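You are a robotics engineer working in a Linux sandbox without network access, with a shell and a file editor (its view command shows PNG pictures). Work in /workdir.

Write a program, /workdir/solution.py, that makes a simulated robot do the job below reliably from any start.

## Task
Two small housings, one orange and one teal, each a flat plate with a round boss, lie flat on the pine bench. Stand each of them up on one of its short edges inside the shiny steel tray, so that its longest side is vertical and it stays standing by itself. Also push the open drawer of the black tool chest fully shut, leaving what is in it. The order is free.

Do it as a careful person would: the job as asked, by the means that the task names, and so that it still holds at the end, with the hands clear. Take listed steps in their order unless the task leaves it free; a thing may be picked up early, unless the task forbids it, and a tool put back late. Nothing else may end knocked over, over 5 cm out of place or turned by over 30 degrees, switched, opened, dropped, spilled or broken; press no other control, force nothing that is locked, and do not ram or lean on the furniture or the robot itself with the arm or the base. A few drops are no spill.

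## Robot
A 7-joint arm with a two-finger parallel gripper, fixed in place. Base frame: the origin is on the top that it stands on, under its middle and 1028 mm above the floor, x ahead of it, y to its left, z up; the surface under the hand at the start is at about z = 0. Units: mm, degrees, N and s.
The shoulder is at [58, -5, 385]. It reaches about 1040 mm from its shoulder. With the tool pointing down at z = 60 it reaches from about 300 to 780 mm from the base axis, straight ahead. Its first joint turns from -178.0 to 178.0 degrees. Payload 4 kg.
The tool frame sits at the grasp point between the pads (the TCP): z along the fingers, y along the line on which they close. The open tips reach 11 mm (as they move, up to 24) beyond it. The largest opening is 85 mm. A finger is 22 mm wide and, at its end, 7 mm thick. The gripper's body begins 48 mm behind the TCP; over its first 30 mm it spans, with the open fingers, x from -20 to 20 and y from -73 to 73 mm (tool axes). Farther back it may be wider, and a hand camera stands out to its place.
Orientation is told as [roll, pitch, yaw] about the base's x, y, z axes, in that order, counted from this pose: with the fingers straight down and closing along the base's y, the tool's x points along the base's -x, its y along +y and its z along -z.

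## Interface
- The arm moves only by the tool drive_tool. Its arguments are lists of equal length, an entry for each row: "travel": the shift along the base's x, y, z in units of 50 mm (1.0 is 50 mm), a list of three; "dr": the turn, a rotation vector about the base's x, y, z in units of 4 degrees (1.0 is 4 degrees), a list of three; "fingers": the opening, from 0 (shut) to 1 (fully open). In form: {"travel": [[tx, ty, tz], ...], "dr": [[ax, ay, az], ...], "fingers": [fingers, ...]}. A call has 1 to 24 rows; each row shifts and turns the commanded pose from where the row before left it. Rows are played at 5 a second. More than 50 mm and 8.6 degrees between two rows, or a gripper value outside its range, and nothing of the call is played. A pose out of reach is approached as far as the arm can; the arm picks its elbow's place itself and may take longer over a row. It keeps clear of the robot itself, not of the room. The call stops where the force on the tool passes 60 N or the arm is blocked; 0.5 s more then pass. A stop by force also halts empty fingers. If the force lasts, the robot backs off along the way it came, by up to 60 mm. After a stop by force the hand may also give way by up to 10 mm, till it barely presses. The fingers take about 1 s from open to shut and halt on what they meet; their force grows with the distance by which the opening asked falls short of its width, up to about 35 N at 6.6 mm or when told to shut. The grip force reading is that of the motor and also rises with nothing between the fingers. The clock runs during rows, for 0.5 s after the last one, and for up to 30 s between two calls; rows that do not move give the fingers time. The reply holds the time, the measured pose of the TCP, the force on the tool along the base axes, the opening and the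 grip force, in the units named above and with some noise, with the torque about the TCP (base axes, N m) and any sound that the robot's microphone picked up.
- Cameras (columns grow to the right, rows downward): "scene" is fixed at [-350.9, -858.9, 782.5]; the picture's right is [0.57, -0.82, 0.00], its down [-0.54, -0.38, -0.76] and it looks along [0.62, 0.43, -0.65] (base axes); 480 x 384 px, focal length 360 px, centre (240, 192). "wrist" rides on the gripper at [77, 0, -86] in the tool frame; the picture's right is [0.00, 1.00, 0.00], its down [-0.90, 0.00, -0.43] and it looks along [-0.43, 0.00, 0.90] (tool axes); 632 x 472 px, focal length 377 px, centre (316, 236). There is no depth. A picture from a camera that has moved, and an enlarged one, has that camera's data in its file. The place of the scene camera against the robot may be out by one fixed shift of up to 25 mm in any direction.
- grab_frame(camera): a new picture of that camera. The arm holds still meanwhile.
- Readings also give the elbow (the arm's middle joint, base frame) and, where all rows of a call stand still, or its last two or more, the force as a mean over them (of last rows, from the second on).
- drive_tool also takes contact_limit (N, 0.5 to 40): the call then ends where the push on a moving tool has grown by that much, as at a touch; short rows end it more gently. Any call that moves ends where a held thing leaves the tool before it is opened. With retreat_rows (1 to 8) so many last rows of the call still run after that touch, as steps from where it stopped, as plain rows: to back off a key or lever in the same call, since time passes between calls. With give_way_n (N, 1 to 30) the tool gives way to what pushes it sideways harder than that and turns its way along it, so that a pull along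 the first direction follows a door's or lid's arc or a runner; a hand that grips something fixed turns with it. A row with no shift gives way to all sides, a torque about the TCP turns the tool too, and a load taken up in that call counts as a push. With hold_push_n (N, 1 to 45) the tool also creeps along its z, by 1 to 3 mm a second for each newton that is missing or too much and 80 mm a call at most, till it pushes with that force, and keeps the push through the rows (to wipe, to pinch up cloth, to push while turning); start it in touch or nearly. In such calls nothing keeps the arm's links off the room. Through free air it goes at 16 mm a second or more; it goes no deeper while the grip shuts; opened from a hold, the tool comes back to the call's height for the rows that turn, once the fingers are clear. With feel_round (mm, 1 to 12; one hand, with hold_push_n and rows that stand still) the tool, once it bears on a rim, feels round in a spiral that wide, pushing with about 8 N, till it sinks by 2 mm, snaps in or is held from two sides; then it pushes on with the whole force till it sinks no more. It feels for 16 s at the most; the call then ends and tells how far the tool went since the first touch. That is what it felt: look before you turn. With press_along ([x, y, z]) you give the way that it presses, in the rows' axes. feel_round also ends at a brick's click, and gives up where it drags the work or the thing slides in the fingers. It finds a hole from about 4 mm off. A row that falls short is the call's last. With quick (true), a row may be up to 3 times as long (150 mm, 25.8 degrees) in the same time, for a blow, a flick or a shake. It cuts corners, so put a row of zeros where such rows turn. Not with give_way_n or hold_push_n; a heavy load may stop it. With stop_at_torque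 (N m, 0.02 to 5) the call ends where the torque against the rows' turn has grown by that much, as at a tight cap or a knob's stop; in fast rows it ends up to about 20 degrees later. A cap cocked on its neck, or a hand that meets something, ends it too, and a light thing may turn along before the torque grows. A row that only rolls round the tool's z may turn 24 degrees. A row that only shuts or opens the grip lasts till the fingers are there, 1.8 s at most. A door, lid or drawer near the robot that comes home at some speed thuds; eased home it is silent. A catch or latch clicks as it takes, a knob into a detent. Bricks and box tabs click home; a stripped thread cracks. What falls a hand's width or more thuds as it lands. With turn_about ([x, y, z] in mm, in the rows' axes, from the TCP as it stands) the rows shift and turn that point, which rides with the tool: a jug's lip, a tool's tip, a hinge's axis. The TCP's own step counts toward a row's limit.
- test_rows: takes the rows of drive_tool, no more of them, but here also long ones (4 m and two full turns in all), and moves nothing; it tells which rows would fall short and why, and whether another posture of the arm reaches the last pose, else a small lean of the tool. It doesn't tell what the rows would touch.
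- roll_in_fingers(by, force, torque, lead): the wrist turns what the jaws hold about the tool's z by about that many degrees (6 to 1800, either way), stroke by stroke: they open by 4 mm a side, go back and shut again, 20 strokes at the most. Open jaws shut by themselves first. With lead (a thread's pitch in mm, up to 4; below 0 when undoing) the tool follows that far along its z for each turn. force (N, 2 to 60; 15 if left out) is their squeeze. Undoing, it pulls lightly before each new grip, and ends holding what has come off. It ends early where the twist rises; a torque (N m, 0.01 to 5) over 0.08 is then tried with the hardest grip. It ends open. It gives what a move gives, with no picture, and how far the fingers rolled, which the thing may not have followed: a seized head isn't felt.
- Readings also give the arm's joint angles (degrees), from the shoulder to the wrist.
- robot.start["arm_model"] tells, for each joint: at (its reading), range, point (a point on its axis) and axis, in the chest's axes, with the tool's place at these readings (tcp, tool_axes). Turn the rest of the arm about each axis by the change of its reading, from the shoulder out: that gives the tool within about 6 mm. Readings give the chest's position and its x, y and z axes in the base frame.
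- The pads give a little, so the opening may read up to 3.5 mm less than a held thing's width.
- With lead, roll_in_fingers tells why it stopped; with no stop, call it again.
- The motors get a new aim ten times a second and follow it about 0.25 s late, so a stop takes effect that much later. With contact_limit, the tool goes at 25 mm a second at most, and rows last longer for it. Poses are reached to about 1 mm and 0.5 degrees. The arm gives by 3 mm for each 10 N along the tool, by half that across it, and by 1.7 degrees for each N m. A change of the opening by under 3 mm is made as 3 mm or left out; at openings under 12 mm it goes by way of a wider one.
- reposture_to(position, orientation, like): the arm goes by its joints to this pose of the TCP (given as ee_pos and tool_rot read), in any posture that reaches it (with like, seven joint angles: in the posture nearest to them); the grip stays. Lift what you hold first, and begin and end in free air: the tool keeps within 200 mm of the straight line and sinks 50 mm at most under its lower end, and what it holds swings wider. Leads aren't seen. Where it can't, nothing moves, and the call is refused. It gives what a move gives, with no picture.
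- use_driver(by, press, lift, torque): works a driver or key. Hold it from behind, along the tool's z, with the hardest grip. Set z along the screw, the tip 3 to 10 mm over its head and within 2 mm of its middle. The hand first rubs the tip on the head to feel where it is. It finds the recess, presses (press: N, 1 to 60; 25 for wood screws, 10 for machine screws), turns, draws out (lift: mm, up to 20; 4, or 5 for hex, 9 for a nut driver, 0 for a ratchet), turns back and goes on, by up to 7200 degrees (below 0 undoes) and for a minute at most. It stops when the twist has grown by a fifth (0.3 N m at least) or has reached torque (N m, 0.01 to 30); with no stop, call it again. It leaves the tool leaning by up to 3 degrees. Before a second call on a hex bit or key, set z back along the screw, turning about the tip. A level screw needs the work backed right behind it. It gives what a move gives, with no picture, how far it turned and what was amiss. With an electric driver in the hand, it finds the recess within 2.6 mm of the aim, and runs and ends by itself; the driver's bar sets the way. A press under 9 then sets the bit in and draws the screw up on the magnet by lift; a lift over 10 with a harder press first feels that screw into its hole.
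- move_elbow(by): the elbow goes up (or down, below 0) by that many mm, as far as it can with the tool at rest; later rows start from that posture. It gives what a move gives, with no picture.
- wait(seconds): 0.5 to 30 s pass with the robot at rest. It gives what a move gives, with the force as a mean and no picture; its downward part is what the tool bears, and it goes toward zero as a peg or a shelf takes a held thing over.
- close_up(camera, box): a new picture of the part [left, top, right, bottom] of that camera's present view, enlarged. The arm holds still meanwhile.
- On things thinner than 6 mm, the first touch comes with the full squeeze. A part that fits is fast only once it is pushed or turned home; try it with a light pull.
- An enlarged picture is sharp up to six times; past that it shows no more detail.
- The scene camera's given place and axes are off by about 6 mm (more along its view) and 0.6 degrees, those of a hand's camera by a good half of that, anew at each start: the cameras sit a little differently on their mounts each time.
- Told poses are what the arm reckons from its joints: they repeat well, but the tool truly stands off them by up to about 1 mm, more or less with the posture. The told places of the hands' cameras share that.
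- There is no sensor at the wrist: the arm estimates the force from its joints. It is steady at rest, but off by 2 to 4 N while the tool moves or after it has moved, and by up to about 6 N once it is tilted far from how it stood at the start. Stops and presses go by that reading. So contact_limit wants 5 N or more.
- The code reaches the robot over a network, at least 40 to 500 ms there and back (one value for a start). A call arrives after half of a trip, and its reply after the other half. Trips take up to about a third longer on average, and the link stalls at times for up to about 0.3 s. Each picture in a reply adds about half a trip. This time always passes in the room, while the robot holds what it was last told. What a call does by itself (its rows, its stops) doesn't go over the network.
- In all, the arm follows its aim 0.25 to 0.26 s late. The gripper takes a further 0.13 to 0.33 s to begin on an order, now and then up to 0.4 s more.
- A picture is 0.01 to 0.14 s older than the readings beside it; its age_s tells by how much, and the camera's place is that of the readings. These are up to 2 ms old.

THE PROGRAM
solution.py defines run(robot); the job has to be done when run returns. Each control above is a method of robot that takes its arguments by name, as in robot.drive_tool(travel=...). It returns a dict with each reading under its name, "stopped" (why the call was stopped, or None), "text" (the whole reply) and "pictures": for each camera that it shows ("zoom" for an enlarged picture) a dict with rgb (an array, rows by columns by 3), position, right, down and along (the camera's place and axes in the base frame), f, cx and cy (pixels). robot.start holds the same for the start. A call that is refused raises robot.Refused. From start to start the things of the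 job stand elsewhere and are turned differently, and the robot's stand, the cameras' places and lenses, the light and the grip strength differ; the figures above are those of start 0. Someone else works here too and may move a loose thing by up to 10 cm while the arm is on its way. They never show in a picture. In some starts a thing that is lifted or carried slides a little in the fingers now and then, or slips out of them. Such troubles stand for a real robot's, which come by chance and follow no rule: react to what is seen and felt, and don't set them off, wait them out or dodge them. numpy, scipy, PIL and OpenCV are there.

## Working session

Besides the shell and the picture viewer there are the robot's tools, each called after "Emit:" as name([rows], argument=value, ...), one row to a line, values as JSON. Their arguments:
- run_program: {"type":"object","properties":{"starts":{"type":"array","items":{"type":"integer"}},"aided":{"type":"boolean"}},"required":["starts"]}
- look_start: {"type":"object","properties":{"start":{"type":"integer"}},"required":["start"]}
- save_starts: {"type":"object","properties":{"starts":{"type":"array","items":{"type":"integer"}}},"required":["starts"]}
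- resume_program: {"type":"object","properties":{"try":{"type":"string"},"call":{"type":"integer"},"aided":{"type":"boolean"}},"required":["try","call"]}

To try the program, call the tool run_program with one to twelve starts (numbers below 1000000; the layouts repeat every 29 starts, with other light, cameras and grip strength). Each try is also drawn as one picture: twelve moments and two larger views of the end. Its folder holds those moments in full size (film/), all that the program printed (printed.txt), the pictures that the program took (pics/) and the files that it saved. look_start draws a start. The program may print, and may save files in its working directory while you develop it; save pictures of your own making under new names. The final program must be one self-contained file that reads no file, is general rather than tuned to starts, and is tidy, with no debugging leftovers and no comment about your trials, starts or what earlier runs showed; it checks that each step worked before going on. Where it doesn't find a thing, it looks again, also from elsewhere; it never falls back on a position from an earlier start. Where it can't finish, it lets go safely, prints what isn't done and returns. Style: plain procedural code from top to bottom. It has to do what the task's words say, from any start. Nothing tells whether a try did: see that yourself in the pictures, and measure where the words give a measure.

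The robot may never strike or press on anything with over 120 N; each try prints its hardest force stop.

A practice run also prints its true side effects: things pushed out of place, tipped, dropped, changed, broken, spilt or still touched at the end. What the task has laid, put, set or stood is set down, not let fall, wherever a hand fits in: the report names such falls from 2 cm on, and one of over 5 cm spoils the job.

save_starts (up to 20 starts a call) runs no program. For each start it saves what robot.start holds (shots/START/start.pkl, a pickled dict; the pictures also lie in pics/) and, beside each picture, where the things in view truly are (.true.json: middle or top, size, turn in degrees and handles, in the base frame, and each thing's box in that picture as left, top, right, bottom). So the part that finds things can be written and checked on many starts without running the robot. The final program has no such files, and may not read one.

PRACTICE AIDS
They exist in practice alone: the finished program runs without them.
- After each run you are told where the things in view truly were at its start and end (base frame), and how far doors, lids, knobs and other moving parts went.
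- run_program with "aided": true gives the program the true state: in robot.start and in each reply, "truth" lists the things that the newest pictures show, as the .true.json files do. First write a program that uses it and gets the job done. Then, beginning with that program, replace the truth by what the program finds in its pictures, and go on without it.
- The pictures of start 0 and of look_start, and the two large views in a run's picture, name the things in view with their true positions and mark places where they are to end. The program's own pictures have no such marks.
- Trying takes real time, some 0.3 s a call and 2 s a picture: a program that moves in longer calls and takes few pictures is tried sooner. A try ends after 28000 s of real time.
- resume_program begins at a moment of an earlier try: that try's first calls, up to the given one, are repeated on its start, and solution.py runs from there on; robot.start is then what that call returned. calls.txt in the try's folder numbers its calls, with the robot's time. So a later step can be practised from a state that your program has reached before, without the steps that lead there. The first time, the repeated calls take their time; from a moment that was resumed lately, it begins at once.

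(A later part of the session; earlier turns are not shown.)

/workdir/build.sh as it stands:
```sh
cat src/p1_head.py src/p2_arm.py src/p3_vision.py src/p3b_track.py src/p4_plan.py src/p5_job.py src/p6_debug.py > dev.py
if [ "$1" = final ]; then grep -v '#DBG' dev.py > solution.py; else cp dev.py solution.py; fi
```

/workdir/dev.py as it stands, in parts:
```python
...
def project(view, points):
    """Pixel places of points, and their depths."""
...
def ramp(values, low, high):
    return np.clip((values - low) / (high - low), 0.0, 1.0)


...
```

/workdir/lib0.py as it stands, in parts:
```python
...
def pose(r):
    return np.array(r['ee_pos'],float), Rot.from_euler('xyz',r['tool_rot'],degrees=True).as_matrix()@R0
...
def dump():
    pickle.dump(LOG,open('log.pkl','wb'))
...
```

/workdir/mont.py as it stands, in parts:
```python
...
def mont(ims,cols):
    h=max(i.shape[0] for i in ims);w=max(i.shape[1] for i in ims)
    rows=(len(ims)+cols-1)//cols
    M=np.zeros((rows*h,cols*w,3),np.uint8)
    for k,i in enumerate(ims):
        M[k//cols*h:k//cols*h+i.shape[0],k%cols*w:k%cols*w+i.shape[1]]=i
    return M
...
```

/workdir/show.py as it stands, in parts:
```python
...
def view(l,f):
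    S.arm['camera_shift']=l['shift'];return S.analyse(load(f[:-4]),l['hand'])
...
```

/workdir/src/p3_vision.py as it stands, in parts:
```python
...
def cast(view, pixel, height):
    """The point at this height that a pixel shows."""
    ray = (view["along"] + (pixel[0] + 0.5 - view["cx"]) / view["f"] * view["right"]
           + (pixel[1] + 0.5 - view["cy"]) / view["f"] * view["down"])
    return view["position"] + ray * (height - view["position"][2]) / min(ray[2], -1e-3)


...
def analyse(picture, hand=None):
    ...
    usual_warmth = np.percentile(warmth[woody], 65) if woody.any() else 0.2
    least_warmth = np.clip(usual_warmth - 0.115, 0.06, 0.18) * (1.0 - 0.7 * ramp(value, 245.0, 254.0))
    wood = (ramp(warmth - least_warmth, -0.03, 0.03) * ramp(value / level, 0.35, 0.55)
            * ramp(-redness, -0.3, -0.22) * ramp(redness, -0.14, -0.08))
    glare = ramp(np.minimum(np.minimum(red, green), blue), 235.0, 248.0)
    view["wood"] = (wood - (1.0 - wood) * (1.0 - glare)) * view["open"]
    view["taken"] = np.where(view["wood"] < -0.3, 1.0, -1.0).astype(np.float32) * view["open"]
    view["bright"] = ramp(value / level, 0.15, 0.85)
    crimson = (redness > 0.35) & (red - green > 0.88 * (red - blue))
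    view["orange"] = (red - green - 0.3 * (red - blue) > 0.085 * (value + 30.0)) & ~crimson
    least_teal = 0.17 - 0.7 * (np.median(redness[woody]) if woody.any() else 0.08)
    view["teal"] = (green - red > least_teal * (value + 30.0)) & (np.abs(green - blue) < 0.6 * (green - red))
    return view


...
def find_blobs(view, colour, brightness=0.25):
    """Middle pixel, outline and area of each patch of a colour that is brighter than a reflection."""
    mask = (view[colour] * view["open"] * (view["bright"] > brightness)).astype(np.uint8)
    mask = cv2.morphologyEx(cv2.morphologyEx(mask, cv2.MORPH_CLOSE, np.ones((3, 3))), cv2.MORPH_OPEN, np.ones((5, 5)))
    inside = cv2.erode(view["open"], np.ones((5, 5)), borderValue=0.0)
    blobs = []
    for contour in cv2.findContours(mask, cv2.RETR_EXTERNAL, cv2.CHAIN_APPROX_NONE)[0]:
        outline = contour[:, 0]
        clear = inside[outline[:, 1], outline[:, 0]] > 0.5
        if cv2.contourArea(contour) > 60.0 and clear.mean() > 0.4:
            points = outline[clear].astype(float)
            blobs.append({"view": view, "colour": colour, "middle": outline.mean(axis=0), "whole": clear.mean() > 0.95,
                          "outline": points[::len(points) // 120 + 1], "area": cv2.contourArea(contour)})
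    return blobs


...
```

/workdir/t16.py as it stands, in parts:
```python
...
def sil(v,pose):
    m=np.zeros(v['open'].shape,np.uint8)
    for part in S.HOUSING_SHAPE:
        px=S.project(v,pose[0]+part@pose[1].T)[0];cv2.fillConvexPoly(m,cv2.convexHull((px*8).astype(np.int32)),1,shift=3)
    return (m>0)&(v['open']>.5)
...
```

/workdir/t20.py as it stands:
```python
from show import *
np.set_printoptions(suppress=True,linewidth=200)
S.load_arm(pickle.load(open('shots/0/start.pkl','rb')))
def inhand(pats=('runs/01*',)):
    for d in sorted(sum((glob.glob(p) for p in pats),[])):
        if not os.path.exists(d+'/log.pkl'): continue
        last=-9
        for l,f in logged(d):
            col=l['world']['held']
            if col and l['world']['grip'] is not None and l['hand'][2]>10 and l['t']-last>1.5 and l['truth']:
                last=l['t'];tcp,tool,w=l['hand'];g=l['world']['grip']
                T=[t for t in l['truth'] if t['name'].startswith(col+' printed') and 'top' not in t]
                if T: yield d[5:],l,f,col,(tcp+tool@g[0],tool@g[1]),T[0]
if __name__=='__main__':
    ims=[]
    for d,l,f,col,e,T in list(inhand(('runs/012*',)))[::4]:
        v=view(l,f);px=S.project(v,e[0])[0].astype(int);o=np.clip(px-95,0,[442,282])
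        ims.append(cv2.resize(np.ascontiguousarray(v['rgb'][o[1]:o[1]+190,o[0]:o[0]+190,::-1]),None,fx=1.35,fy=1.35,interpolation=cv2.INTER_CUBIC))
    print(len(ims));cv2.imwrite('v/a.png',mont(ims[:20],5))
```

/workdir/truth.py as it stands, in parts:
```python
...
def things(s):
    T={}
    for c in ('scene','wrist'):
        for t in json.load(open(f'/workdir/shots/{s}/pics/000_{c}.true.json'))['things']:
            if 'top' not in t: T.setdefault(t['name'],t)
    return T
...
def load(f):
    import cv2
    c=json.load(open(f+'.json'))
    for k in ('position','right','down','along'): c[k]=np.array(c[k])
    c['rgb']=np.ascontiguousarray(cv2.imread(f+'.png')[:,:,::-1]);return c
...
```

View /workdir/v/a.png

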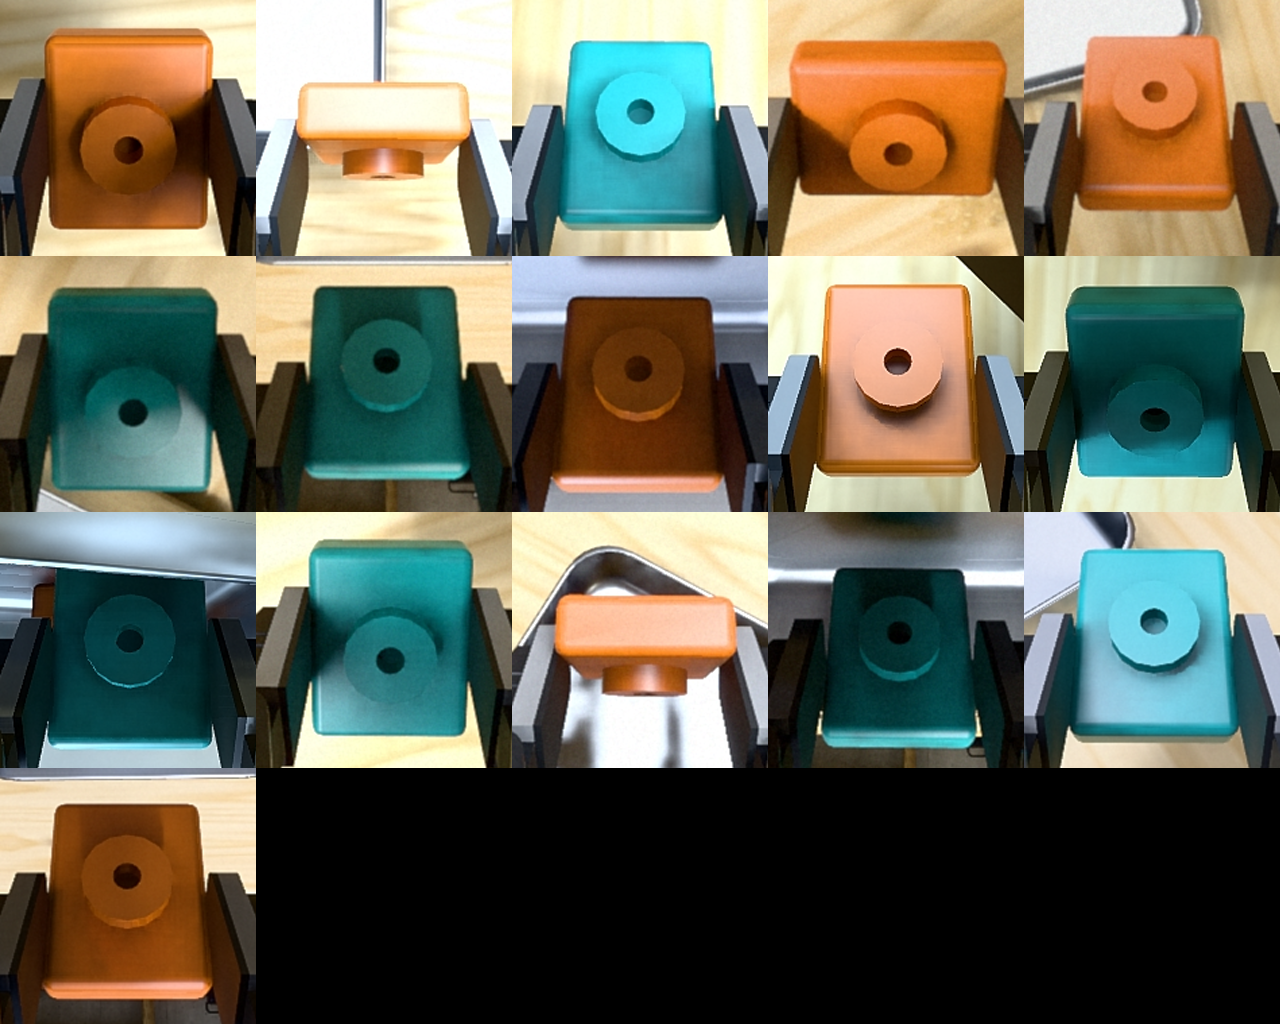

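```bash
cd /workdir && cat > t21.py <<'E'
from t20 import *
import itertools
from scipy import optimize
from scipy.spatial.transform import Rotation
RR=float(os.environ.get('RR',2.0));HW=float(os.environ.get('HW',1.5));PW=float(os.environ.get('PW',.5));BW=float(os.environ.get('BW',.5))
dirs=np.array([d for d in itertools.product((0,1),repeat=3) if any(d)],float);dirs/=np.linalg.norm(dirs,axis=1,keepdims=True)
PL=np.vstack([(S.PLATE_HALF-RR+RR*dirs)*s for s in itertools.product((1,-1),repeat=3)])
b=np.radians(np.arange(0,360,15.));RING=np.c_[np.cos(b),np.sin(b),0*b]
BOSS=np.vstack([RING*10+[0,0,h] for h in (6,14)])
def rim(px,n):
    hull=px[cv2.convexHull(px.astype(np.float32),returnPoints=False)[:,0]];hull=np.vstack([hull,hull[:1]])
    sides=np.diff(hull,axis=0);L=np.linalg.norm(sides,axis=1)+1e-9;cum=np.r_[0,np.cumsum(L)]
    t=(np.arange(n)+.5)/n*cum[-1];k=np.searchsorted(cum,t)-1
    return hull[k]+sides[k]*((t-cum[k])/L[k])[:,None],sides[k][:,::-1]*[1,-1]/L[k][:,None]
def samp(im,p): return cv2.remap(im,p[None].astype(np.float32),None,cv2.INTER_LINEAR,borderMode=cv2.BORDER_REPLICATE)[0]
def score(v,im,col,pose,gap,hue):
    P=lambda x:S.project(v,pose[0]+x@pose[1].T)[0]
    parts=[(rim(P(PL),100),1.,hue)]
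    sight=(v['position']-pose[0])@pose[1]
    facing=S.ramp(sight[2]/np.linalg.norm(sight),.2,.4)
    parts.append((rim(P(BOSS),30),BW,0))
    parts.append((rim(P(RING*3+[0,0,14]),20),HW*facing,0))
    s=0
    for (p,n),w,h in parts:
        d=samp(im,p-gap*n)-samp(im,p+gap*n)
        s+=w*((np.linalg.norm(d[:,:3],axis=1)/100+.01)**PW+h*d[:,3]).sum()
    return s/100
def fit(v,col,e,tool):
    def image(sig): return cv2.GaussianBlur(np.dstack([v['rgb'],v[col]]).astype(np.float32),(0,0),sig)
    ray=e[0]-v['position'];ray-=tool[:,1]*(ray@tool[:,1]);ray/=np.linalg.norm(ray);B=np.c_[np.cross(tool[:,1],ray),tool[:,1],ray]
    mv=lambda c:(e[0]+B@c[:3],Rotation.from_rotvec(tool[:,1]*c[3],degrees=True).as_matrix()@e[1])
    im=image(2.)
    G=np.array(list(itertools.product(np.arange(-16,16.1,1.6),[0],np.arange(-12,16.1,4),np.arange(-16,16.1,8))))
    pen=lambda c:.00005*(c[0]**2+c[2]**2+c[3]**2)
    sc=np.array([score(v,im,col,mv(c),3.,1.)-pen(c) for c in G]);out=[]
    im2=image(.8)
    for k in np.argsort(-sc)[:4]:
        c=G[k]
        for i,gap,h in ((im,2.,.5),(im2,1.,.3)):
            r=optimize.minimize(lambda c:pen(c)-score(v,i,col,mv(c),gap,h),c,method='Nelder-Mead',options=dict(initial_simplex=c+np.vstack([np.zeros(4),np.diag([.5,.5,2,3])])*gap/2,xatol=.1,fatol=1e-3));c=r.x
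        out.append((r.fun,c))
    f,c=min(out,key=lambda o:o[0]);return mv(c),c,-f,np.ptp([o[1][3] for o in out])
if __name__=='__main__':
  D=pickle.load(open('v/ih.pkl','rb')) if os.path.exists('v/ih.pkl') else None
  if D is None:
    D=[(d,l,f,col,e,T) for d,l,f,col,e,T in inhand()];pickle.dump(D,open('v/ih.pkl','wb'))
  E=[];t0=time.time()
  for d,l,f,col,e,T in D:
    v=view(l,f);tool=l['hand'][1];p,c,s,spread=fit(v,col,e,tool)
    tilt=np.degrees(np.arccos(np.clip(p[1][2,2],-1,1)));te=np.degrees(np.arccos(np.clip(e[1][2,2],-1,1)))
    err=(p[0]+4*p[1][:,2]-T['centre'])@tool;dt=tilt-T['tilt'];slid=np.linalg.norm(e[0]+4*e[1][:,2]-T['centre'])
    gt=round(np.degrees(np.arctan2(*(tool.T@e[1][:,2])[[0,2]])))
    E.append((abs(dt),np.linalg.norm(err)))
    if len(sys.argv)>1 or abs(dt)>2.5 or np.linalg.norm(err)>4: print(d,round(l['t']),col,gt,'c',np.round(c,1),'err',np.round(err,1),'dtilt',round(dt,1),'true slide',round(slid,1),round(T['tilt']-te),'s',round(s,2),round(spread,1))
  print(len(E),np.round(np.percentile(E,[50,90,100],axis=0).T,1),round((time.time()-t0)/len(E),2))
E
python3 t21.py
```

```text
010_start1 173 teal 125 c [ 1.6 -0.4  5.5  3.1] err [-1.9 -0.1  2.9] dtilt 3.0 true slide 2.3 0 s 1.06 0.2
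010_start4 204 orange -165 c [-0.6 -0.2  2.5 -3.5] err [-2.6 -0.4  0.9] dtilt 3.5 true slide 1.3 0 s 1.33 17.7
010_start4 207 orange -165 c [-1.5 -0.3  3.  -3.4] err [-2.1 -0.   0.1] dtilt 3.5 true slide 1.6 0 s 1.45 0.1
010_start4 326 orange 125 c [ 0.6 -0.9  6.3  4. ] err [-3.1 -1.2  4.2] dtilt -3.9 true slide 1.2 0 s 0.75 1.2
010_start4 335 orange 125 c [ 0.3 -0.3  0.7  2.3] err [ 0.2 -0.1 -0.6] dtilt -2.8 true slide 1.3 0 s 0.9 0.1
010_start4 347 orange 125 c [ 0.5 -1.2  6.3  3.7] err [-2.7 -1.   4.7] dtilt -3.8 true slide 0.8 0 s 0.8 1.5
010_start4 356 orange 125 c [ 0.1 -0.1  0.4  2.4] err [-0.3 -0.5 -0.1] dtilt -2.8 true slide 0.5 0 s 0.9 0.1
010_start4 358 orange 125 c [0.1 0.1 1.5 2.2] err [-0.3 -0.4  0.2] dtilt -2.6 true slide 1.2 0 s 0.98 0.1
010_start4 368 orange 125 c [ 0.9 -0.8  6.6  4.4] err [-3.2 -0.9  5.1] dtilt -4.4 true slide 0.6 0 s 0.81 0.9
010_start4 377 orange 125 c [ 0.3 -0.3  1.1  2.4] err [ 0.1  0.4 -0.4] dtilt -2.8 true slide 1.6 0 s 0.89 0.1
010_start4 486 orange 125 c [-0.7  0.2  5.1  5. ] err [-3.3 -0.4  3.7] dtilt -4.9 true slide 0.7 0 s 0.78 0.1
010_start4 494 orange 125 c [-0.5 -0.  -0.3  2.5] err [ 0.4 -0.6 -0.2] dtilt -2.9 true slide 1.1 0 s 0.92 0.2
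010_start4 506 orange 125 c [-0.5  0.4  5.2  5.3] err [-3.   0.1  4.5] dtilt -5.0 true slide 1.0 0 s 0.77 0.1
010_start4 516 orange 125 c [-0.7 -0.2 -0.6  2.6] err [ 0.1  0.4 -0.8] dtilt -3.0 true slide 0.8 0 s 0.9 0.2
010_start4 517 orange 125 c [-0.7 -0.2  0.4  2.2] err [-0.5  0.4  0.1] dtilt -2.6 true slide 0.8 0 s 0.95 18.6
010_start4 527 orange 125 c [-0.2 -0.7  5.2  4.8] err [-3.2 -1.   3.7] dtilt -5.0 true slide 0.4 0 s 0.84 0.2
010_start4 536 orange 125 c [-0.2  0.  -0.2  2.7] err [ 0.2 -0.1 -0.6] dtilt -3.1 true slide 0.4 0 s 0.89 0.2
010_start4 538 orange 125 c [-0.4  0.1  0.2  2.2] err [0.  0.4 0.5] dtilt -2.6 true slide 1.0 0 s 0.98 0.1
010_start4 548 orange 125 c [-0.5  0.   5.4  5.1] err [-3.1 -0.3  4.6] dtilt -5.3 true slide 1.0 0 s 0.81 0.4
010_start4 557 orange 125 c [-0.6 -0.1 -0.2  2.8] err [ 0.5  0.3 -0.7] dtilt -3.3 true slide 1.0 0 s 0.88 0.1
010_start4 680 orange 125 c [ 1.  -0.1  1.9  2.2] err [-0.6 -0.1  0.6] dtilt -2.7 true slide 1.4 0 s 1.05 0.2
010_start4 682 orange 125 c [1.  0.  1.5 2.2] err [-0.6  0.4  0.2] dtilt -2.6 true slide 1.6 0 s 1.04 0.2
010_start4 703 orange 125 c [ 1.1 -0.3  2.   2.4] err [-0.2  0.1 -0. ] dtilt -2.9 true slide 2.1 0 s 1.04 0.3
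010_start4 704 orange 125 c [ 1.3 -0.6  1.8  2.4] err [-0.7 -0.4  0.6] dtilt -2.9 true slide 1.7 0 s 1.02 0.1
010_start4 748 orange 125 c [ 1.1 -0.2  1.7  2.3] err [-0.2 -0.1  0.6] dtilt -2.8 true slide 1.3 0 s 1.06 0.1
010_start4 750 orange 125 c [ 1.  -0.3  2.   2.3] err [ 0.  -0.1  0.5] dtilt -2.8 true slide 1.7 0 s 1.0 0.1
010_start4 846 orange 125 c [ 1.2 -0.3  2.   2.8] err [-1.   0.6  0.7] dtilt 2.7 true slide 1.9 0 s 1.11 0.0
010_start4 874 orange 125 c [ 1.3 -0.4  1.8  2.4] err [-0.2 -0.2 -0.4] dtilt -2.6 true slide 2.5 0 s 1.03 0.1
010_start4 887 orange 125 c [ 1.5 -0.9  6.3  4.8] err [-3.4 -1.1  4.4] dtilt -4.8 true slide 1.6 0 s 0.8 0.5
010_start4 908 orange 125 c [1.2 0.4 6.  5. ] err [-3.   0.   4.8] dtilt -5.0 true slide 0.8 0 s 0.78 0.2
010_start4 930 orange 125 c [1.3 0.2 6.3 5. ] err [-2.7 -0.1  4.9] dtilt -4.9 true slide 0.8 0 s 0.76 0.1
010_start4 939 orange 125 c [ 0.6 -0.1  1.   2.2] err [ 0.1 -0.2  0.2] dtilt -2.7 true slide 0.9 0 s 0.92 0.4
010_start4 940 orange 125 c [0.9 0.  1.5 2.3] err [-0.7 -0.   0.2] dtilt -2.7 true slide 1.5 0 s 0.96 18.8
010_start4 978 orange 125 c [ 1.3 -0.2  2.4  2.5] err [-0.1  0.1  0.7] dtilt 2.7 true slide 1.9 0 s 1.24 0.2
011_start16 172 orange -140 c [-2.3  0.1  0.4 -4.5] err [-2.4  0.2  0.5] dtilt 4.4 true slide 1.7 0 s 1.08 0.1
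011_start16 283 orange -140 c [-2.4 -0.6  1.9 -4.7] err [-2.6 -0.5 -0.7] dtilt 4.7 true slide 0.7 0 s 1.1 7.3
011_start16 286 orange -140 c [ -4.5   0.2   0.9 -12.3] err [-3.2  0.  -2.4] dtilt 12.4 true slide 0.4 0 s 1.33 6.8
011_start16 399 orange -55 c [-1.5  0.2  6.1 16.2] err [-3.5  0.2  4.8] dtilt -16.1 true slide 0.5 0 s 0.88 0.4
011_start26 99 orange 165 c [-0.9  0.3 -0.  -2.5] err [-1.1 -0.7 -0.1] dtilt 2.5 true slide 1.2 0 s 1.29 0.1
011_start26 233 teal 125 c [2.4 0.1 3.9 3.2] err [-1.5  0.1  2.6] dtilt 3.2 true slide 2.1 0 s 1.2 0.2
011_start4 96 orange -165 c [-1.9 -0.1  2.1 -2.7] err [-1.9 -0.6  0. ] dtilt 2.6 true slide 1.1 0 s 1.25 0.3
011_start4 98 orange -165 c [-1.8  0.   2.1 -2.4] err [-2.4 -0.1  0.8] dtilt 2.7 true slide 0.2 0 s 1.19 0.4
011_start4 231 teal 125 c [1.5 0.2 4.5 3. ] err [-1.7  0.6  3.9] dtilt 3.0 true slide 0.6 0 s 1.07 0.2
012_start0 203 orange -135 c [ -6.8  -0.7   3.3 -15.8] err [-4.9 -0.3 -3.3] dtilt 15.8 true slide 2.4 0 s 1.27 6.4
012_start0 214 orange -135 c [-1.9 -0.9  3.3 -6.2] err [-2.3 -0.4 -2.9] dtilt -9.1 true slide 4.4 3 s 1.11 3.0
012_start0 217 orange -135 c [-8.4  1.1 17.9  7.1] err [-14.4   1.4   2.8] dtilt 5.6 true slide 8.4 1 s 0.77 15.2
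012_start0 219 orange -135 c [-1.3 -1.6 15.7 -6.8] err [-5.9 -1.6  3.7] dtilt -8.4 true slide 9.1 2 s 0.89 14.1
012_start0 229 orange -135 c [ -2.2   4.8  36.9 -14.2] err [-18.1   4.6  21.3] dtilt -16.2 true slide 8.4 2 s 1.17 14.1
012_start0 283 teal 125 c [-0.1 -0.3  1.7  3.5] err [-1.5 -0.9  0.7] dtilt 3.5 true slide 0.8 0 s 1.27 1.3
012_start16 230 orange 125 c [ 3.5  0.2  8.5 -7.1] err [ 0.1 -0.  -0.2] dtilt -2.5 true slide 9.8 10 s 1.22 0.0
012_start16 310 teal 165 c [-1.8  0.3  5.9 -2.7] err [-3.9  0.6  4.3] dtilt 2.7 true slide 1.2 0 s 0.98 0.1
012_start16 349 teal 125 c [0.1 0.5 3.1 3.8] err [-0.9  0.1  2.8] dtilt 3.8 true slide 1.2 0 s 1.24 0.1
012_start17 98 orange 125 c [ 0.9 -0.2  0.9  2.6] err [-0.6  0.1  0.6] dtilt 2.6 true slide 0.9 0 s 1.22 17.6
012_start17 171 teal 125 c [ 0.5 -1.1  4.3  2.9] err [-2.  -0.5  3.9] dtilt 2.9 true slide 0.7 0 s 1.13 0.5
012_start2 233 teal 135 c [-0.6  0.2  2.2  8.1] err [-1.2  1.2  1.7] dtilt -8.1 true slide 1.6 0 s 0.81 16.6
012_start5 110 orange 165 c [ 0.1  1.3 -0.7 -2.6] err [-0.5  0.4 -0.7] dtilt 2.6 true slide 1.5 0 s 1.16 0.2
012_start5 383 orange -135 c [ -5.7   0.7  -0.4 -15.2] err [-4.4  1.5 -3.9] dtilt 15.1 true slide 1.1 0 s 1.35 8.5
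012_start5 394 orange -135 c [ -2.8  -4.   27.1 -16.7] err [-17.9  -4.9  20.1] dtilt -16.6 true slide 1.4 0 s 1.21 24.1
012_start5 398 orange -135 c [-2.9  0.5 -0.3 -8.6] err [-2.7 -0.2 -2.1] dtilt -8.5 true slide 1.2 0 s 1.1 6.7
012_start6 259 teal 125 c [1.2 0.1 3.9 3.6] err [-1.6  0.5  2.5] dtilt 3.4 true slide 1.2 0 s 1.21 0.5
146 [[ 2.2  4.9 16.6]
 [ 1.2  5.4 28.4]] 0.37
```

```bash
cd /workdir && cat > t22.py <<'E'
from t21 import *
D=pickle.load(open('v/ih.pkl','rb'));ims=[]
want=[(a,int(b)) for a,b in (x.split(':') for x in sys.argv[1:])]
for d,l,f,col,e,T in D:
    if (d,round(l['t'])) not in want: continue
    v=view(l,f);px=S.project(v,e[0])[0].astype(int);o=np.clip(px-100,0,[432,272]);k=2
    im=cv2.resize(np.ascontiguousarray(v['rgb'][o[1]:o[1]+200,o[0]:o[0]+200,::-1]),None,fx=k,fy=k,interpolation=cv2.INTER_CUBIC)
    p=fit(v,col,e,l['hand'][1])[0]
    for pose,cl in ((e,(255,0,0)),(p,(0,255,0))):
        for X,n in ((PL,60),(BOSS,24),(RING*3+[0,0,14],12)):
            for q in rim(S.project(v,pose[0]+X@pose[1].T)[0],n)[0]: cv2.circle(im,tuple(int(x) for x in np.rint(((q-o+.5)*k-.5)*8)),8,cl,-1,cv2.LINE_AA,3)
    ims.append(im)
cv2.imwrite('v/a.png',mont(ims,3))
E
python3 t22.py 010_start4:335 010_start4:368 011_start16:286 011_start16:399 012_start0:203 012_start17:98 012_start2:233 012_start5:383 012_start5:394
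```

```text
(no output)
```

View /workdir/v/a.png

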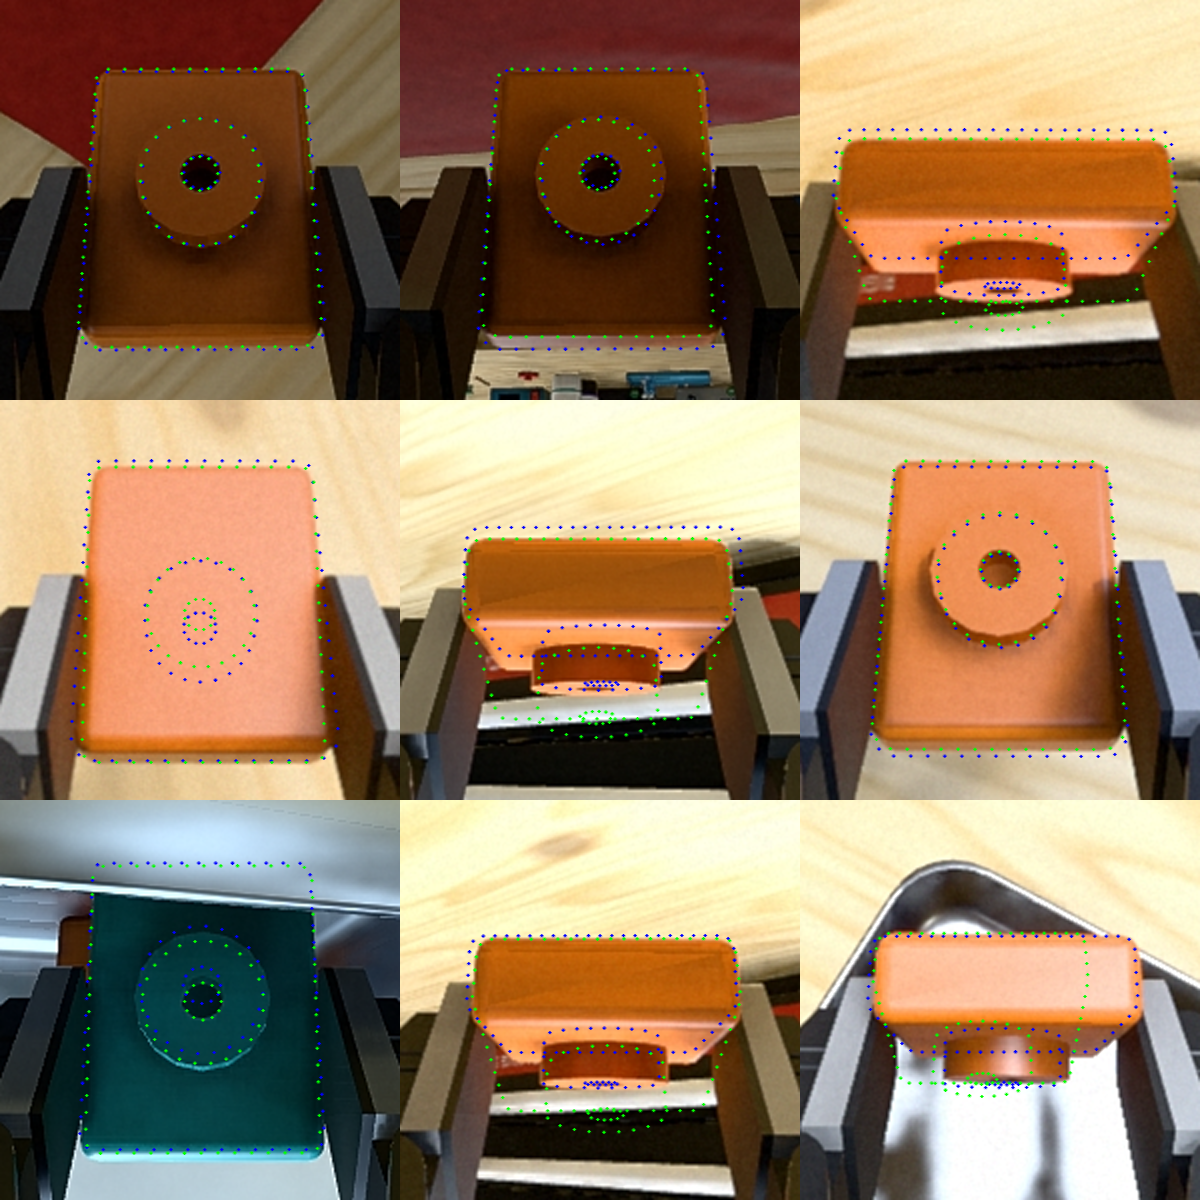

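```bash
cd /workdir && cat > t23.py <<'E'
from t21 import *
from t16 import sil
D=pickle.load(open('v/ih.pkl','rb'));R=[]
for d,l,f,col,e,T in D:
    if np.linalg.norm(e[0]+4*e[1][:,2]-T['centre'])>2.5 or (d=='010_start4' and l['t']>400): continue
    v=view(l,f);m=sil(dict(v,open=np.ones_like(v['open'])),e).astype(np.uint8);k=cv2.erode(m,np.ones((13,13)))>0
    r,g,b=cv2.split(cv2.GaussianBlur(v["rgb"].astype(np.float32),(0,0),.8));val=np.maximum(np.maximum(r,g),np.maximum(b,1))
    warmth=((r+g)/2-b)/val;red=(r-g)/val;woody=(warmth>.1)&(np.abs(red-.08)<.12)&(val>90)
    s=(r-g-.3*(r-b))/(val+30) if col=='orange' else (g-r)/(val+30)
    ratio=(r-g)/np.maximum(r-b,1) if col=='orange' else (g-b)/np.maximum(g-r,1)
    ww=(warmth>.1)&(red<.3)&(val>60)&(cv2.dilate(m,np.ones((31,31)))==0)&(v['open']>.5)
    R.append((col,d,round(l['t']),np.percentile(s[k],[2,20,50]),np.percentile(ratio[k],[2,50,98]),np.percentile(s[ww],[50,95,99]) if ww.sum()>2000 else np.full(3,np.nan),np.median(red[woody])))
np.set_printoptions(precision=2)
for col in S.COLOURS:
    X=[r for r in R if r[0]==col];print(col,len(X))
    for r in sorted(X,key=lambda r:r[3][0])[:9]: print(' ',*r[1:-1],round(r[-1],2))
    print(' ratio',np.percentile([r[4] for r in X],[0,10,50,90,100],axis=0).T)
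    print(' wood',np.nanpercentile([r[5] for r in X],[0,10,50,90,100],axis=0).T)
d,l,f,*_=[x for x in D if x[0]=='011_start16' and round(x[1]['t'])==283][0];print(load(f[:-4])['rgb'][275:300:6,150:200:16].reshape(-1,3).tolist())
E
python3 t23.py
```

```text
orange 56
  012_start5 164 [0.05 0.06 0.07] [0.53 0.58 0.78] [-0.04  0.01  0.02] 0.0
  012_start2 102 [0.06 0.12 0.13] [0.45 0.67 0.74] [-0.04 -0.03 -0.03] -0.0
  012_start0 203 [0.07 0.16 0.17] [0.49 0.53 0.68] [-0.02  0.01  0.02] 0.04
  012_start5 394 [0.08 0.1  0.12] [0.53 0.63 0.79] [-0.02  0.01  0.02] 0.05
  012_start5 398 [0.09 0.11 0.13] [0.54 0.65 0.8 ] [-0.02  0.01  0.02] 0.04
  012_start2 116 [0.1  0.13 0.14] [0.46 0.49 0.68] [-0.05  0.11  0.13] -0.02
  010_start4 204 [0.1  0.14 0.17] [0.51 0.64 0.79] [0.   0.01 0.02] 0.09
  012_start2 112 [0.11 0.13 0.13] [0.45 0.48 0.64] [-0.05 -0.04 -0.03] -0.02
  012_start0 126 [0.11 0.13 0.16] [0.5  0.53 0.57] [-0.03 -0.    0.01] 0.0
 ratio [[0.45 0.5  0.52 0.54 0.56]
 [0.48 0.53 0.57 0.65 0.69]
 [0.57 0.67 0.71 0.81 0.9 ]]
 wood [[-0.05 -0.03  0.01  0.02  0.02]
 [-0.04  0.01  0.02  0.03  0.11]
 [-0.03  0.01  0.03  0.06  0.13]]
teal 28
  012_start2 233 [0.1  0.47 0.57] [-0.77 -0.08 -0.02] [-0.    0.03  0.03] -0.0
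  010_start1 173 [0.16 0.48 0.57] [-0.19 -0.11  0.64] [-0.09 -0.07 -0.07] 0.11
  012_start16 302 [0.16 0.29 0.6 ] [-0.01  0.05  0.49] [-0.12 -0.09 -0.08] 0.13
  011_start26 233 [0.16 0.56 0.61] [-0.15 -0.11  0.61] [-0.07 -0.02 -0.01] 0.08
  012_start5 315 [0.18 0.28 0.46] [-0.3  -0.06  0.04] [-0.09 -0.07 -0.04] 0.11
  012_start16 349 [0.18 0.26 0.35] [-0.01  0.03  0.06] [-0.1  -0.08 -0.04] 0.11
  012_start6 259 [0.19 0.29 0.37] [-0.47 -0.22 -0.06] [-0.07 -0.06 -0.05] 0.08
  011_start4 245 [0.2  0.24 0.29] [-0.18 -0.1  -0.02] [-0.07 -0.04 -0.04] 0.09
  011_start4 247 [0.23 0.33 0.41] [-0.16 -0.07 -0.01] [-0.07 -0.05 -0.04] 0.08
 ratio [[-0.77 -0.33 -0.17 -0.    0.03]
 [-0.22 -0.17 -0.06  0.07  0.15]
 [-0.15 -0.07  0.07  0.5   0.64]]
 wood [[-0.12 -0.1  -0.07 -0.02  0.  ]
 [-0.09 -0.08 -0.04  0.01  0.03]
 [-0.08 -0.07 -0.03  0.01  0.03]]
[[21, 13, 1], [21, 12, 1], [14, 8, 0], [18, 8, 0], [27, 19, 3], [36, 24, 4], [35, 24, 4], [38, 27, 5], [40, 27, 5], [62, 26, 1], [105, 34, 7], [125, 38, 7], [124, 36, 8], [122, 33, 6], [126, 39, 8], [127, 37, 7], [124, 26, 12], [122, 29, 7], [120, 31, 5], [126, 33, 5]]
```

```bash
cd /workdir && python3 - <<'E'
def sub(f,a,b):
    s=open(f).read();assert s.count(a)==1,(f,a,s.count(a));open(f,'w').write(s.replace(a,b))
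V='src/p3_vision.py'
s=open(V).read();i=s.index('    crimson = ');j=s.index('    return view',i)
open(V,'w').write(s[:i]+'''    usual_redness = np.median(redness[woody]) if woody.any() else 0.08
    orange = (red - green - 0.3 * (red - blue)) / (value + 30.0) - 0.42 * usual_redness
    crimson = (redness > 0.35) & (red - green > 0.88 * (red - blue))
    view["orange"] = ramp(orange, 0.02, 0.065) * ~crimson
    teal = (green - red) / (value + 30.0) + 0.7 * usual_redness
    view["teal"] = ramp(teal, 0.12, 0.22) * (np.abs(green - blue) < 0.7 * (green - red))
'''+s[j:])
sub(V,'''mask = (view[colour] * view["open"] * (view["bright"] > brightness)).astype(np.uint8)''','''mask = ((view[colour] * view["open"] > 0.5) & (view["bright"] > brightness)).astype(np.uint8)''')
E
sh build.sh; python3 - <<'E'
s=open('/workdir/t21.py').read()
i=s.index('def score');j=s.index('def fit')
s=s[:i]+'''BASE=float(os.environ.get('BASE',.1));BR=float(os.environ.get('BR',10));BH=float(os.environ.get('BH',14));HR=float(os.environ.get('HR',3))
BOSS=np.vstack([RING*BR+[0,0,h] for h in (6,BH)])
def score(v,im,col,pose,gap,hue):
    P=lambda x:S.project(v,pose[0]+x@pose[1].T)[0]
    sight=(v['position']-pose[0])@pose[1]
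    facing=S.ramp(sight[2]/np.linalg.norm(sight),.2,.4)
    (p,n)=(np.vstack(x) for x in zip(rim(P(PL),100),rim(P(BOSS),30),rim(P(RING*HR+[0,0,BH]),20)))
    a,b,c,d=(samp(im,p+k*n) for k in (-gap-3,-gap,gap,gap+3))
    edge=(np.linalg.norm((b-c)[:,:3],axis=1)/100+.01)**PW
    gate=np.clip(a[:,3]-d[:,3],0,1)
    w=np.r_[gate[:100]+BASE*a[:100,3],np.maximum(gate,BW*facing*a[:,3])[100:130],HW*facing*d[130:,3]*(c[130:,1]>b[130:,1])]
    return ((w*edge).sum()+hue*(b-c)[:130,3].sum())/100
'''+s[j:]
s=s.replace("  E=[];t0=time.time()\n","  E=[];t0=time.time();D=[x for x in D if not (x[0]=='010_start4' and x[1]['t']>380)]\n")
s=s.replace("abs(dt)>2.5 or np.linalg.norm(err)>4","abs(dt)>TH or np.linalg.norm(err)>TH+1.5").replace("RR=float","TH=float(os.environ.get('TH',3.5));RR=float")
open('/workdir/t21.py','w').write(s)
E
python3 t21.py
```

```text
010_start4 326 orange 125 c [ 0.6 -0.3  4.8  4.1] err [-2.2 -0.7  3. ] dtilt -4.0 true slide 1.2 0 s 0.63 0.2
010_start4 347 orange 125 c [ 0.5 -0.6  5.   4.3] err [-2.  -0.4  3.6] dtilt -4.4 true slide 0.8 0 s 0.67 0.2
010_start4 368 orange 125 c [ 0.9 -0.3  5.   4.2] err [-2.3 -0.4  3.8] dtilt -4.2 true slide 0.6 0 s 0.67 0.2
011_start16 283 orange -140 c [-2.  -1.7  8.1 -5.3] err [-5.8 -1.6  4.6] dtilt 5.3 true slide 0.7 0 s 0.93 9.1
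011_start16 286 orange -140 c [ -4.6   0.2   0.9 -12.9] err [-3.3  0.1 -2.6] dtilt 13.0 true slide 0.4 0 s 0.99 7.9
012_start0 203 orange -135 c [-4.6 -0.5  2.5 -8.8] err [-3.  -0.1 -2.5] dtilt 8.8 true slide 2.4 0 s 0.91 6.1
012_start0 217 orange -135 c [-6.7  2.8 20.7 11.9] err [-14.7   3.1   6.4] dtilt 10.4 true slide 8.4 1 s 0.69 4.3
012_start2 233 teal 135 c [-4.5  1.1 13.4 -8.6] err [-9.9  2.2  9.6] dtilt 8.6 true slide 1.6 0 s 0.67 0.1
012_start5 383 orange -135 c [-3.9  0.7 -0.4 -9.7] err [-3.2  1.5 -2.7] dtilt 9.6 true slide 1.1 0 s 0.91 7.5
012_start5 394 orange -135 c [-2.8  0.7 -2.2 -8.1] err [-1.7 -0.1 -3.7] dtilt -8.0 true slide 1.4 0 s 0.78 7.8
012_start5 398 orange -135 c [-2.9  0.5 -0.6 -8.6] err [-2.6 -0.2 -2.4] dtilt -8.5 true slide 1.2 0 s 1.02 7.6
103 [[ 2.   3.9 13. ]
 [ 1.4  3.8 16.4]] 0.29
```

```bash
cd /workdir && cat > t24.py <<'E'
import t21
from t21 import *
D=pickle.load(open('v/ih.pkl','rb'));X=[];seen={}
for d,l,f,col,e,T in D:
    te=np.degrees(np.arccos(np.clip(e[1][2,2],-1,1)));tool=l['hand'][1];gt=round(np.degrees(np.arctan2(*(tool.T@e[1][:,2])[[0,2]])))
    if np.linalg.norm(e[0]+4*e[1][:,2]-T['centre'])>2.6 or abs(te-T['tilt'])>.7 or (d=='010_start4' and l['t']>380) or l['hand'][0][2]<85: continue
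    seen[gt]=seen.get(gt,0)+1
    if seen[gt]>10: continue
    v=view(l,f);X.append((v,cv2.GaussianBlur(np.dstack([v['rgb'],v[col]]).astype(np.float32),(0,0),.8),col,e,tool,np.zeros(3)))
print(seen)
def shape(p):
    T,rr,br,bh,hr,L,W=p
    half=np.array([L,W,T/2]);t21.PL=np.vstack([(half-rr+rr*dirs)*s for s in itertools.product((1,-1),repeat=3)])+[0,0,T/2-6]
    t21.BOSS=np.vstack([RING*br+[0,0,h] for h in (T-6,bh)]);t21.BH=bh;t21.HR=hr
def total(p,upd=False):
    shape(p);s=0
    for v,im,col,e,tool,c in X:
        r=optimize.minimize(lambda c:-score(v,im,col,(e[0]+tool@c,e[1]),1.2,.3),c,method='Nelder-Mead',options=dict(initial_simplex=c+np.vstack([np.zeros(3),np.eye(3)*(1.2 if upd else .4)]),xatol=.05,fatol=5e-4));s-=r.fun
        if upd: c[:]=r.x
    return s/len(X)
p=np.array([12,2,10,14,3,25,20.]);print(total(p,1),total(p,1))
for it in range(2):
  for k,(name,st) in enumerate(zip('T rr br bh hr L W'.split(),(.4,.5,.2,.5,.15,.2,.2))):
    if name=='W': continue
    vals=p[k]+st*np.arange(-3,4);sc=[total(np.r_[p[:k],x,p[k+1:]]) for x in vals];p[k]=vals[np.argmax(sc)];total(p,1);print(name,np.round(vals,2),np.round(sc,3))
print(p,np.round(np.mean([x[-1] for x in X],0),1))
E
time python3 t24.py
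```

```text
{125: 42, -165: 4, -140: 3, 180: 3, -55: 1, 165: 12, -135: 3, 130: 2, 135: 1}
1.156494465338707 1.156688144601032
T [10.8 11.2 11.6 12.  12.4 12.8 13.2] [1.083 1.109 1.133 1.157 1.18  1.199 1.211]
rr [0.5 1.  1.5 2.  2.5 3.  3.5] [1.162 1.183 1.199 1.211 1.216 1.212 1.197]
br [ 9.4  9.6  9.8 10.  10.2 10.4 10.6] [1.208 1.21  1.212 1.216 1.223 1.232 1.24 ]
bh [12.5 13.  13.5 14.  14.5 15.  15.5] [1.182 1.22  1.242 1.24  1.212 1.181 1.156]
hr [2.55 2.7  2.85 3.   3.15 3.3  3.45] [1.155 1.185 1.215 1.242 1.261 1.27  1.266]
L [24.4 24.6 24.8 25.  25.2 25.4 25.6] [1.224 1.251 1.267 1.27  1.26  1.238 1.206]
T [12.  12.4 12.8 13.2 13.6 14.  14.4] [1.209 1.236 1.259 1.27  1.267 1.25  1.222]
rr [1.  1.5 2.  2.5 3.  3.5 4. ] [1.224 1.245 1.261 1.27  1.268 1.254 1.229]
br [10.  10.2 10.4 10.6 10.8 11.  11.2] [1.245 1.251 1.26  1.27  1.277 1.279 1.275]
bh [12.  12.5 13.  13.5 14.  14.5 15. ] [1.172 1.213 1.257 1.279 1.268 1.227 1.183]
hr [2.85 3.   3.15 3.3  3.45 3.6  3.75] [1.223 1.25  1.27  1.279 1.275 1.26  1.234]
L [24.4 24.6 24.8 25.  25.2 25.4 25.6] [1.223 1.253 1.273 1.279 1.271 1.251 1.221]
[13.2  2.5 11.  13.5  3.3 25.  20. ] [-0.8  0.   0.6]
real	0m41.503s
user	0m41.274s
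sys	0m0.420s
```

```bash
cd /workdir && python3 - <<'E'
s=open('t24.py').read()
i=s.index('p=np.array([12')
open('t25.py','w').write(s[:i]+'''
for T in (12.5,13,13.5,14,14.5):
  for bh in (13.5,14,14.5):
    for rr in (2,2.5,3):
        p=[T,rr,11,bh,3.3,25,20];total(p,1);print(T,bh,rr,round(total(p,1),3),end=' | ')
    print()
''')
E
python3 t25.py; python3 -c "
from truth import *
print(things(0)['orange printed housing'])"
```

```text
{125: 42, -165: 4, -140: 3, 180: 3, -55: 1, 165: 12, -135: 3, 130: 2, 135: 1}
12.5 13.5 2 1.254 | 12.5 13.5 2.5 1.243 | 12.5 13.5 3 1.225 | 
12.5 14 2 1.228 | 12.5 14 2.5 1.213 | 12.5 14 3 1.192 | 
12.5 14.5 2 1.183 | 12.5 14.5 2.5 1.167 | 12.5 14.5 3 1.145 | 
13 13.5 2 1.273 | 13 13.5 2.5 1.273 | 13 13.5 3 1.261 | 
13 14 2 1.264 | 13 14 2.5 1.254 | 13 14 3 1.235 | 
13 14.5 2 1.225 | 13 14.5 2.5 1.211 | 13 14.5 3 1.189 | 
13.5 13.5 2 1.269 | 13.5 13.5 2.5 1.28 | 13.5 13.5 3 1.282 | 
13.5 14 2 1.28 | 13.5 14 2.5 1.283 | 13.5 14 3 1.274 | 
13.5 14.5 2 1.259 | 13.5 14.5 2.5 1.252 | 13.5 14.5 3 1.235 | 
14 13.5 2 1.244 | 14 13.5 2.5 1.265 | 14 13.5 3 1.277 | 
14 14 2 1.274 | 14 14 2.5 1.288 | 14 14 3 1.291 | 
14 14.5 2 1.272 | 14 14.5 2.5 1.278 | 14 14.5 3 1.271 | 
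14.5 13.5 2 1.208 | 14.5 13.5 2.5 1.231 | 14.5 13.5 3 1.249 | 
14.5 14 2 1.245 | 14.5 14 2.5 1.268 | 14.5 14 3 1.282 | 
14.5 14.5 2 1.262 | 14.5 14.5 2.5 1.279 | 14.5 14.5 3 1.284 | 
{'name': 'orange printed housing', 'centre': [455.0, -132.0, 10.0], 'size': [50.0, 40.0, 20.0], 'yaw': 174.0, 'tilt': 0, 'foot_top_z': [0.0, 20.0], 'box': [196, 152, 212, 164]}
```

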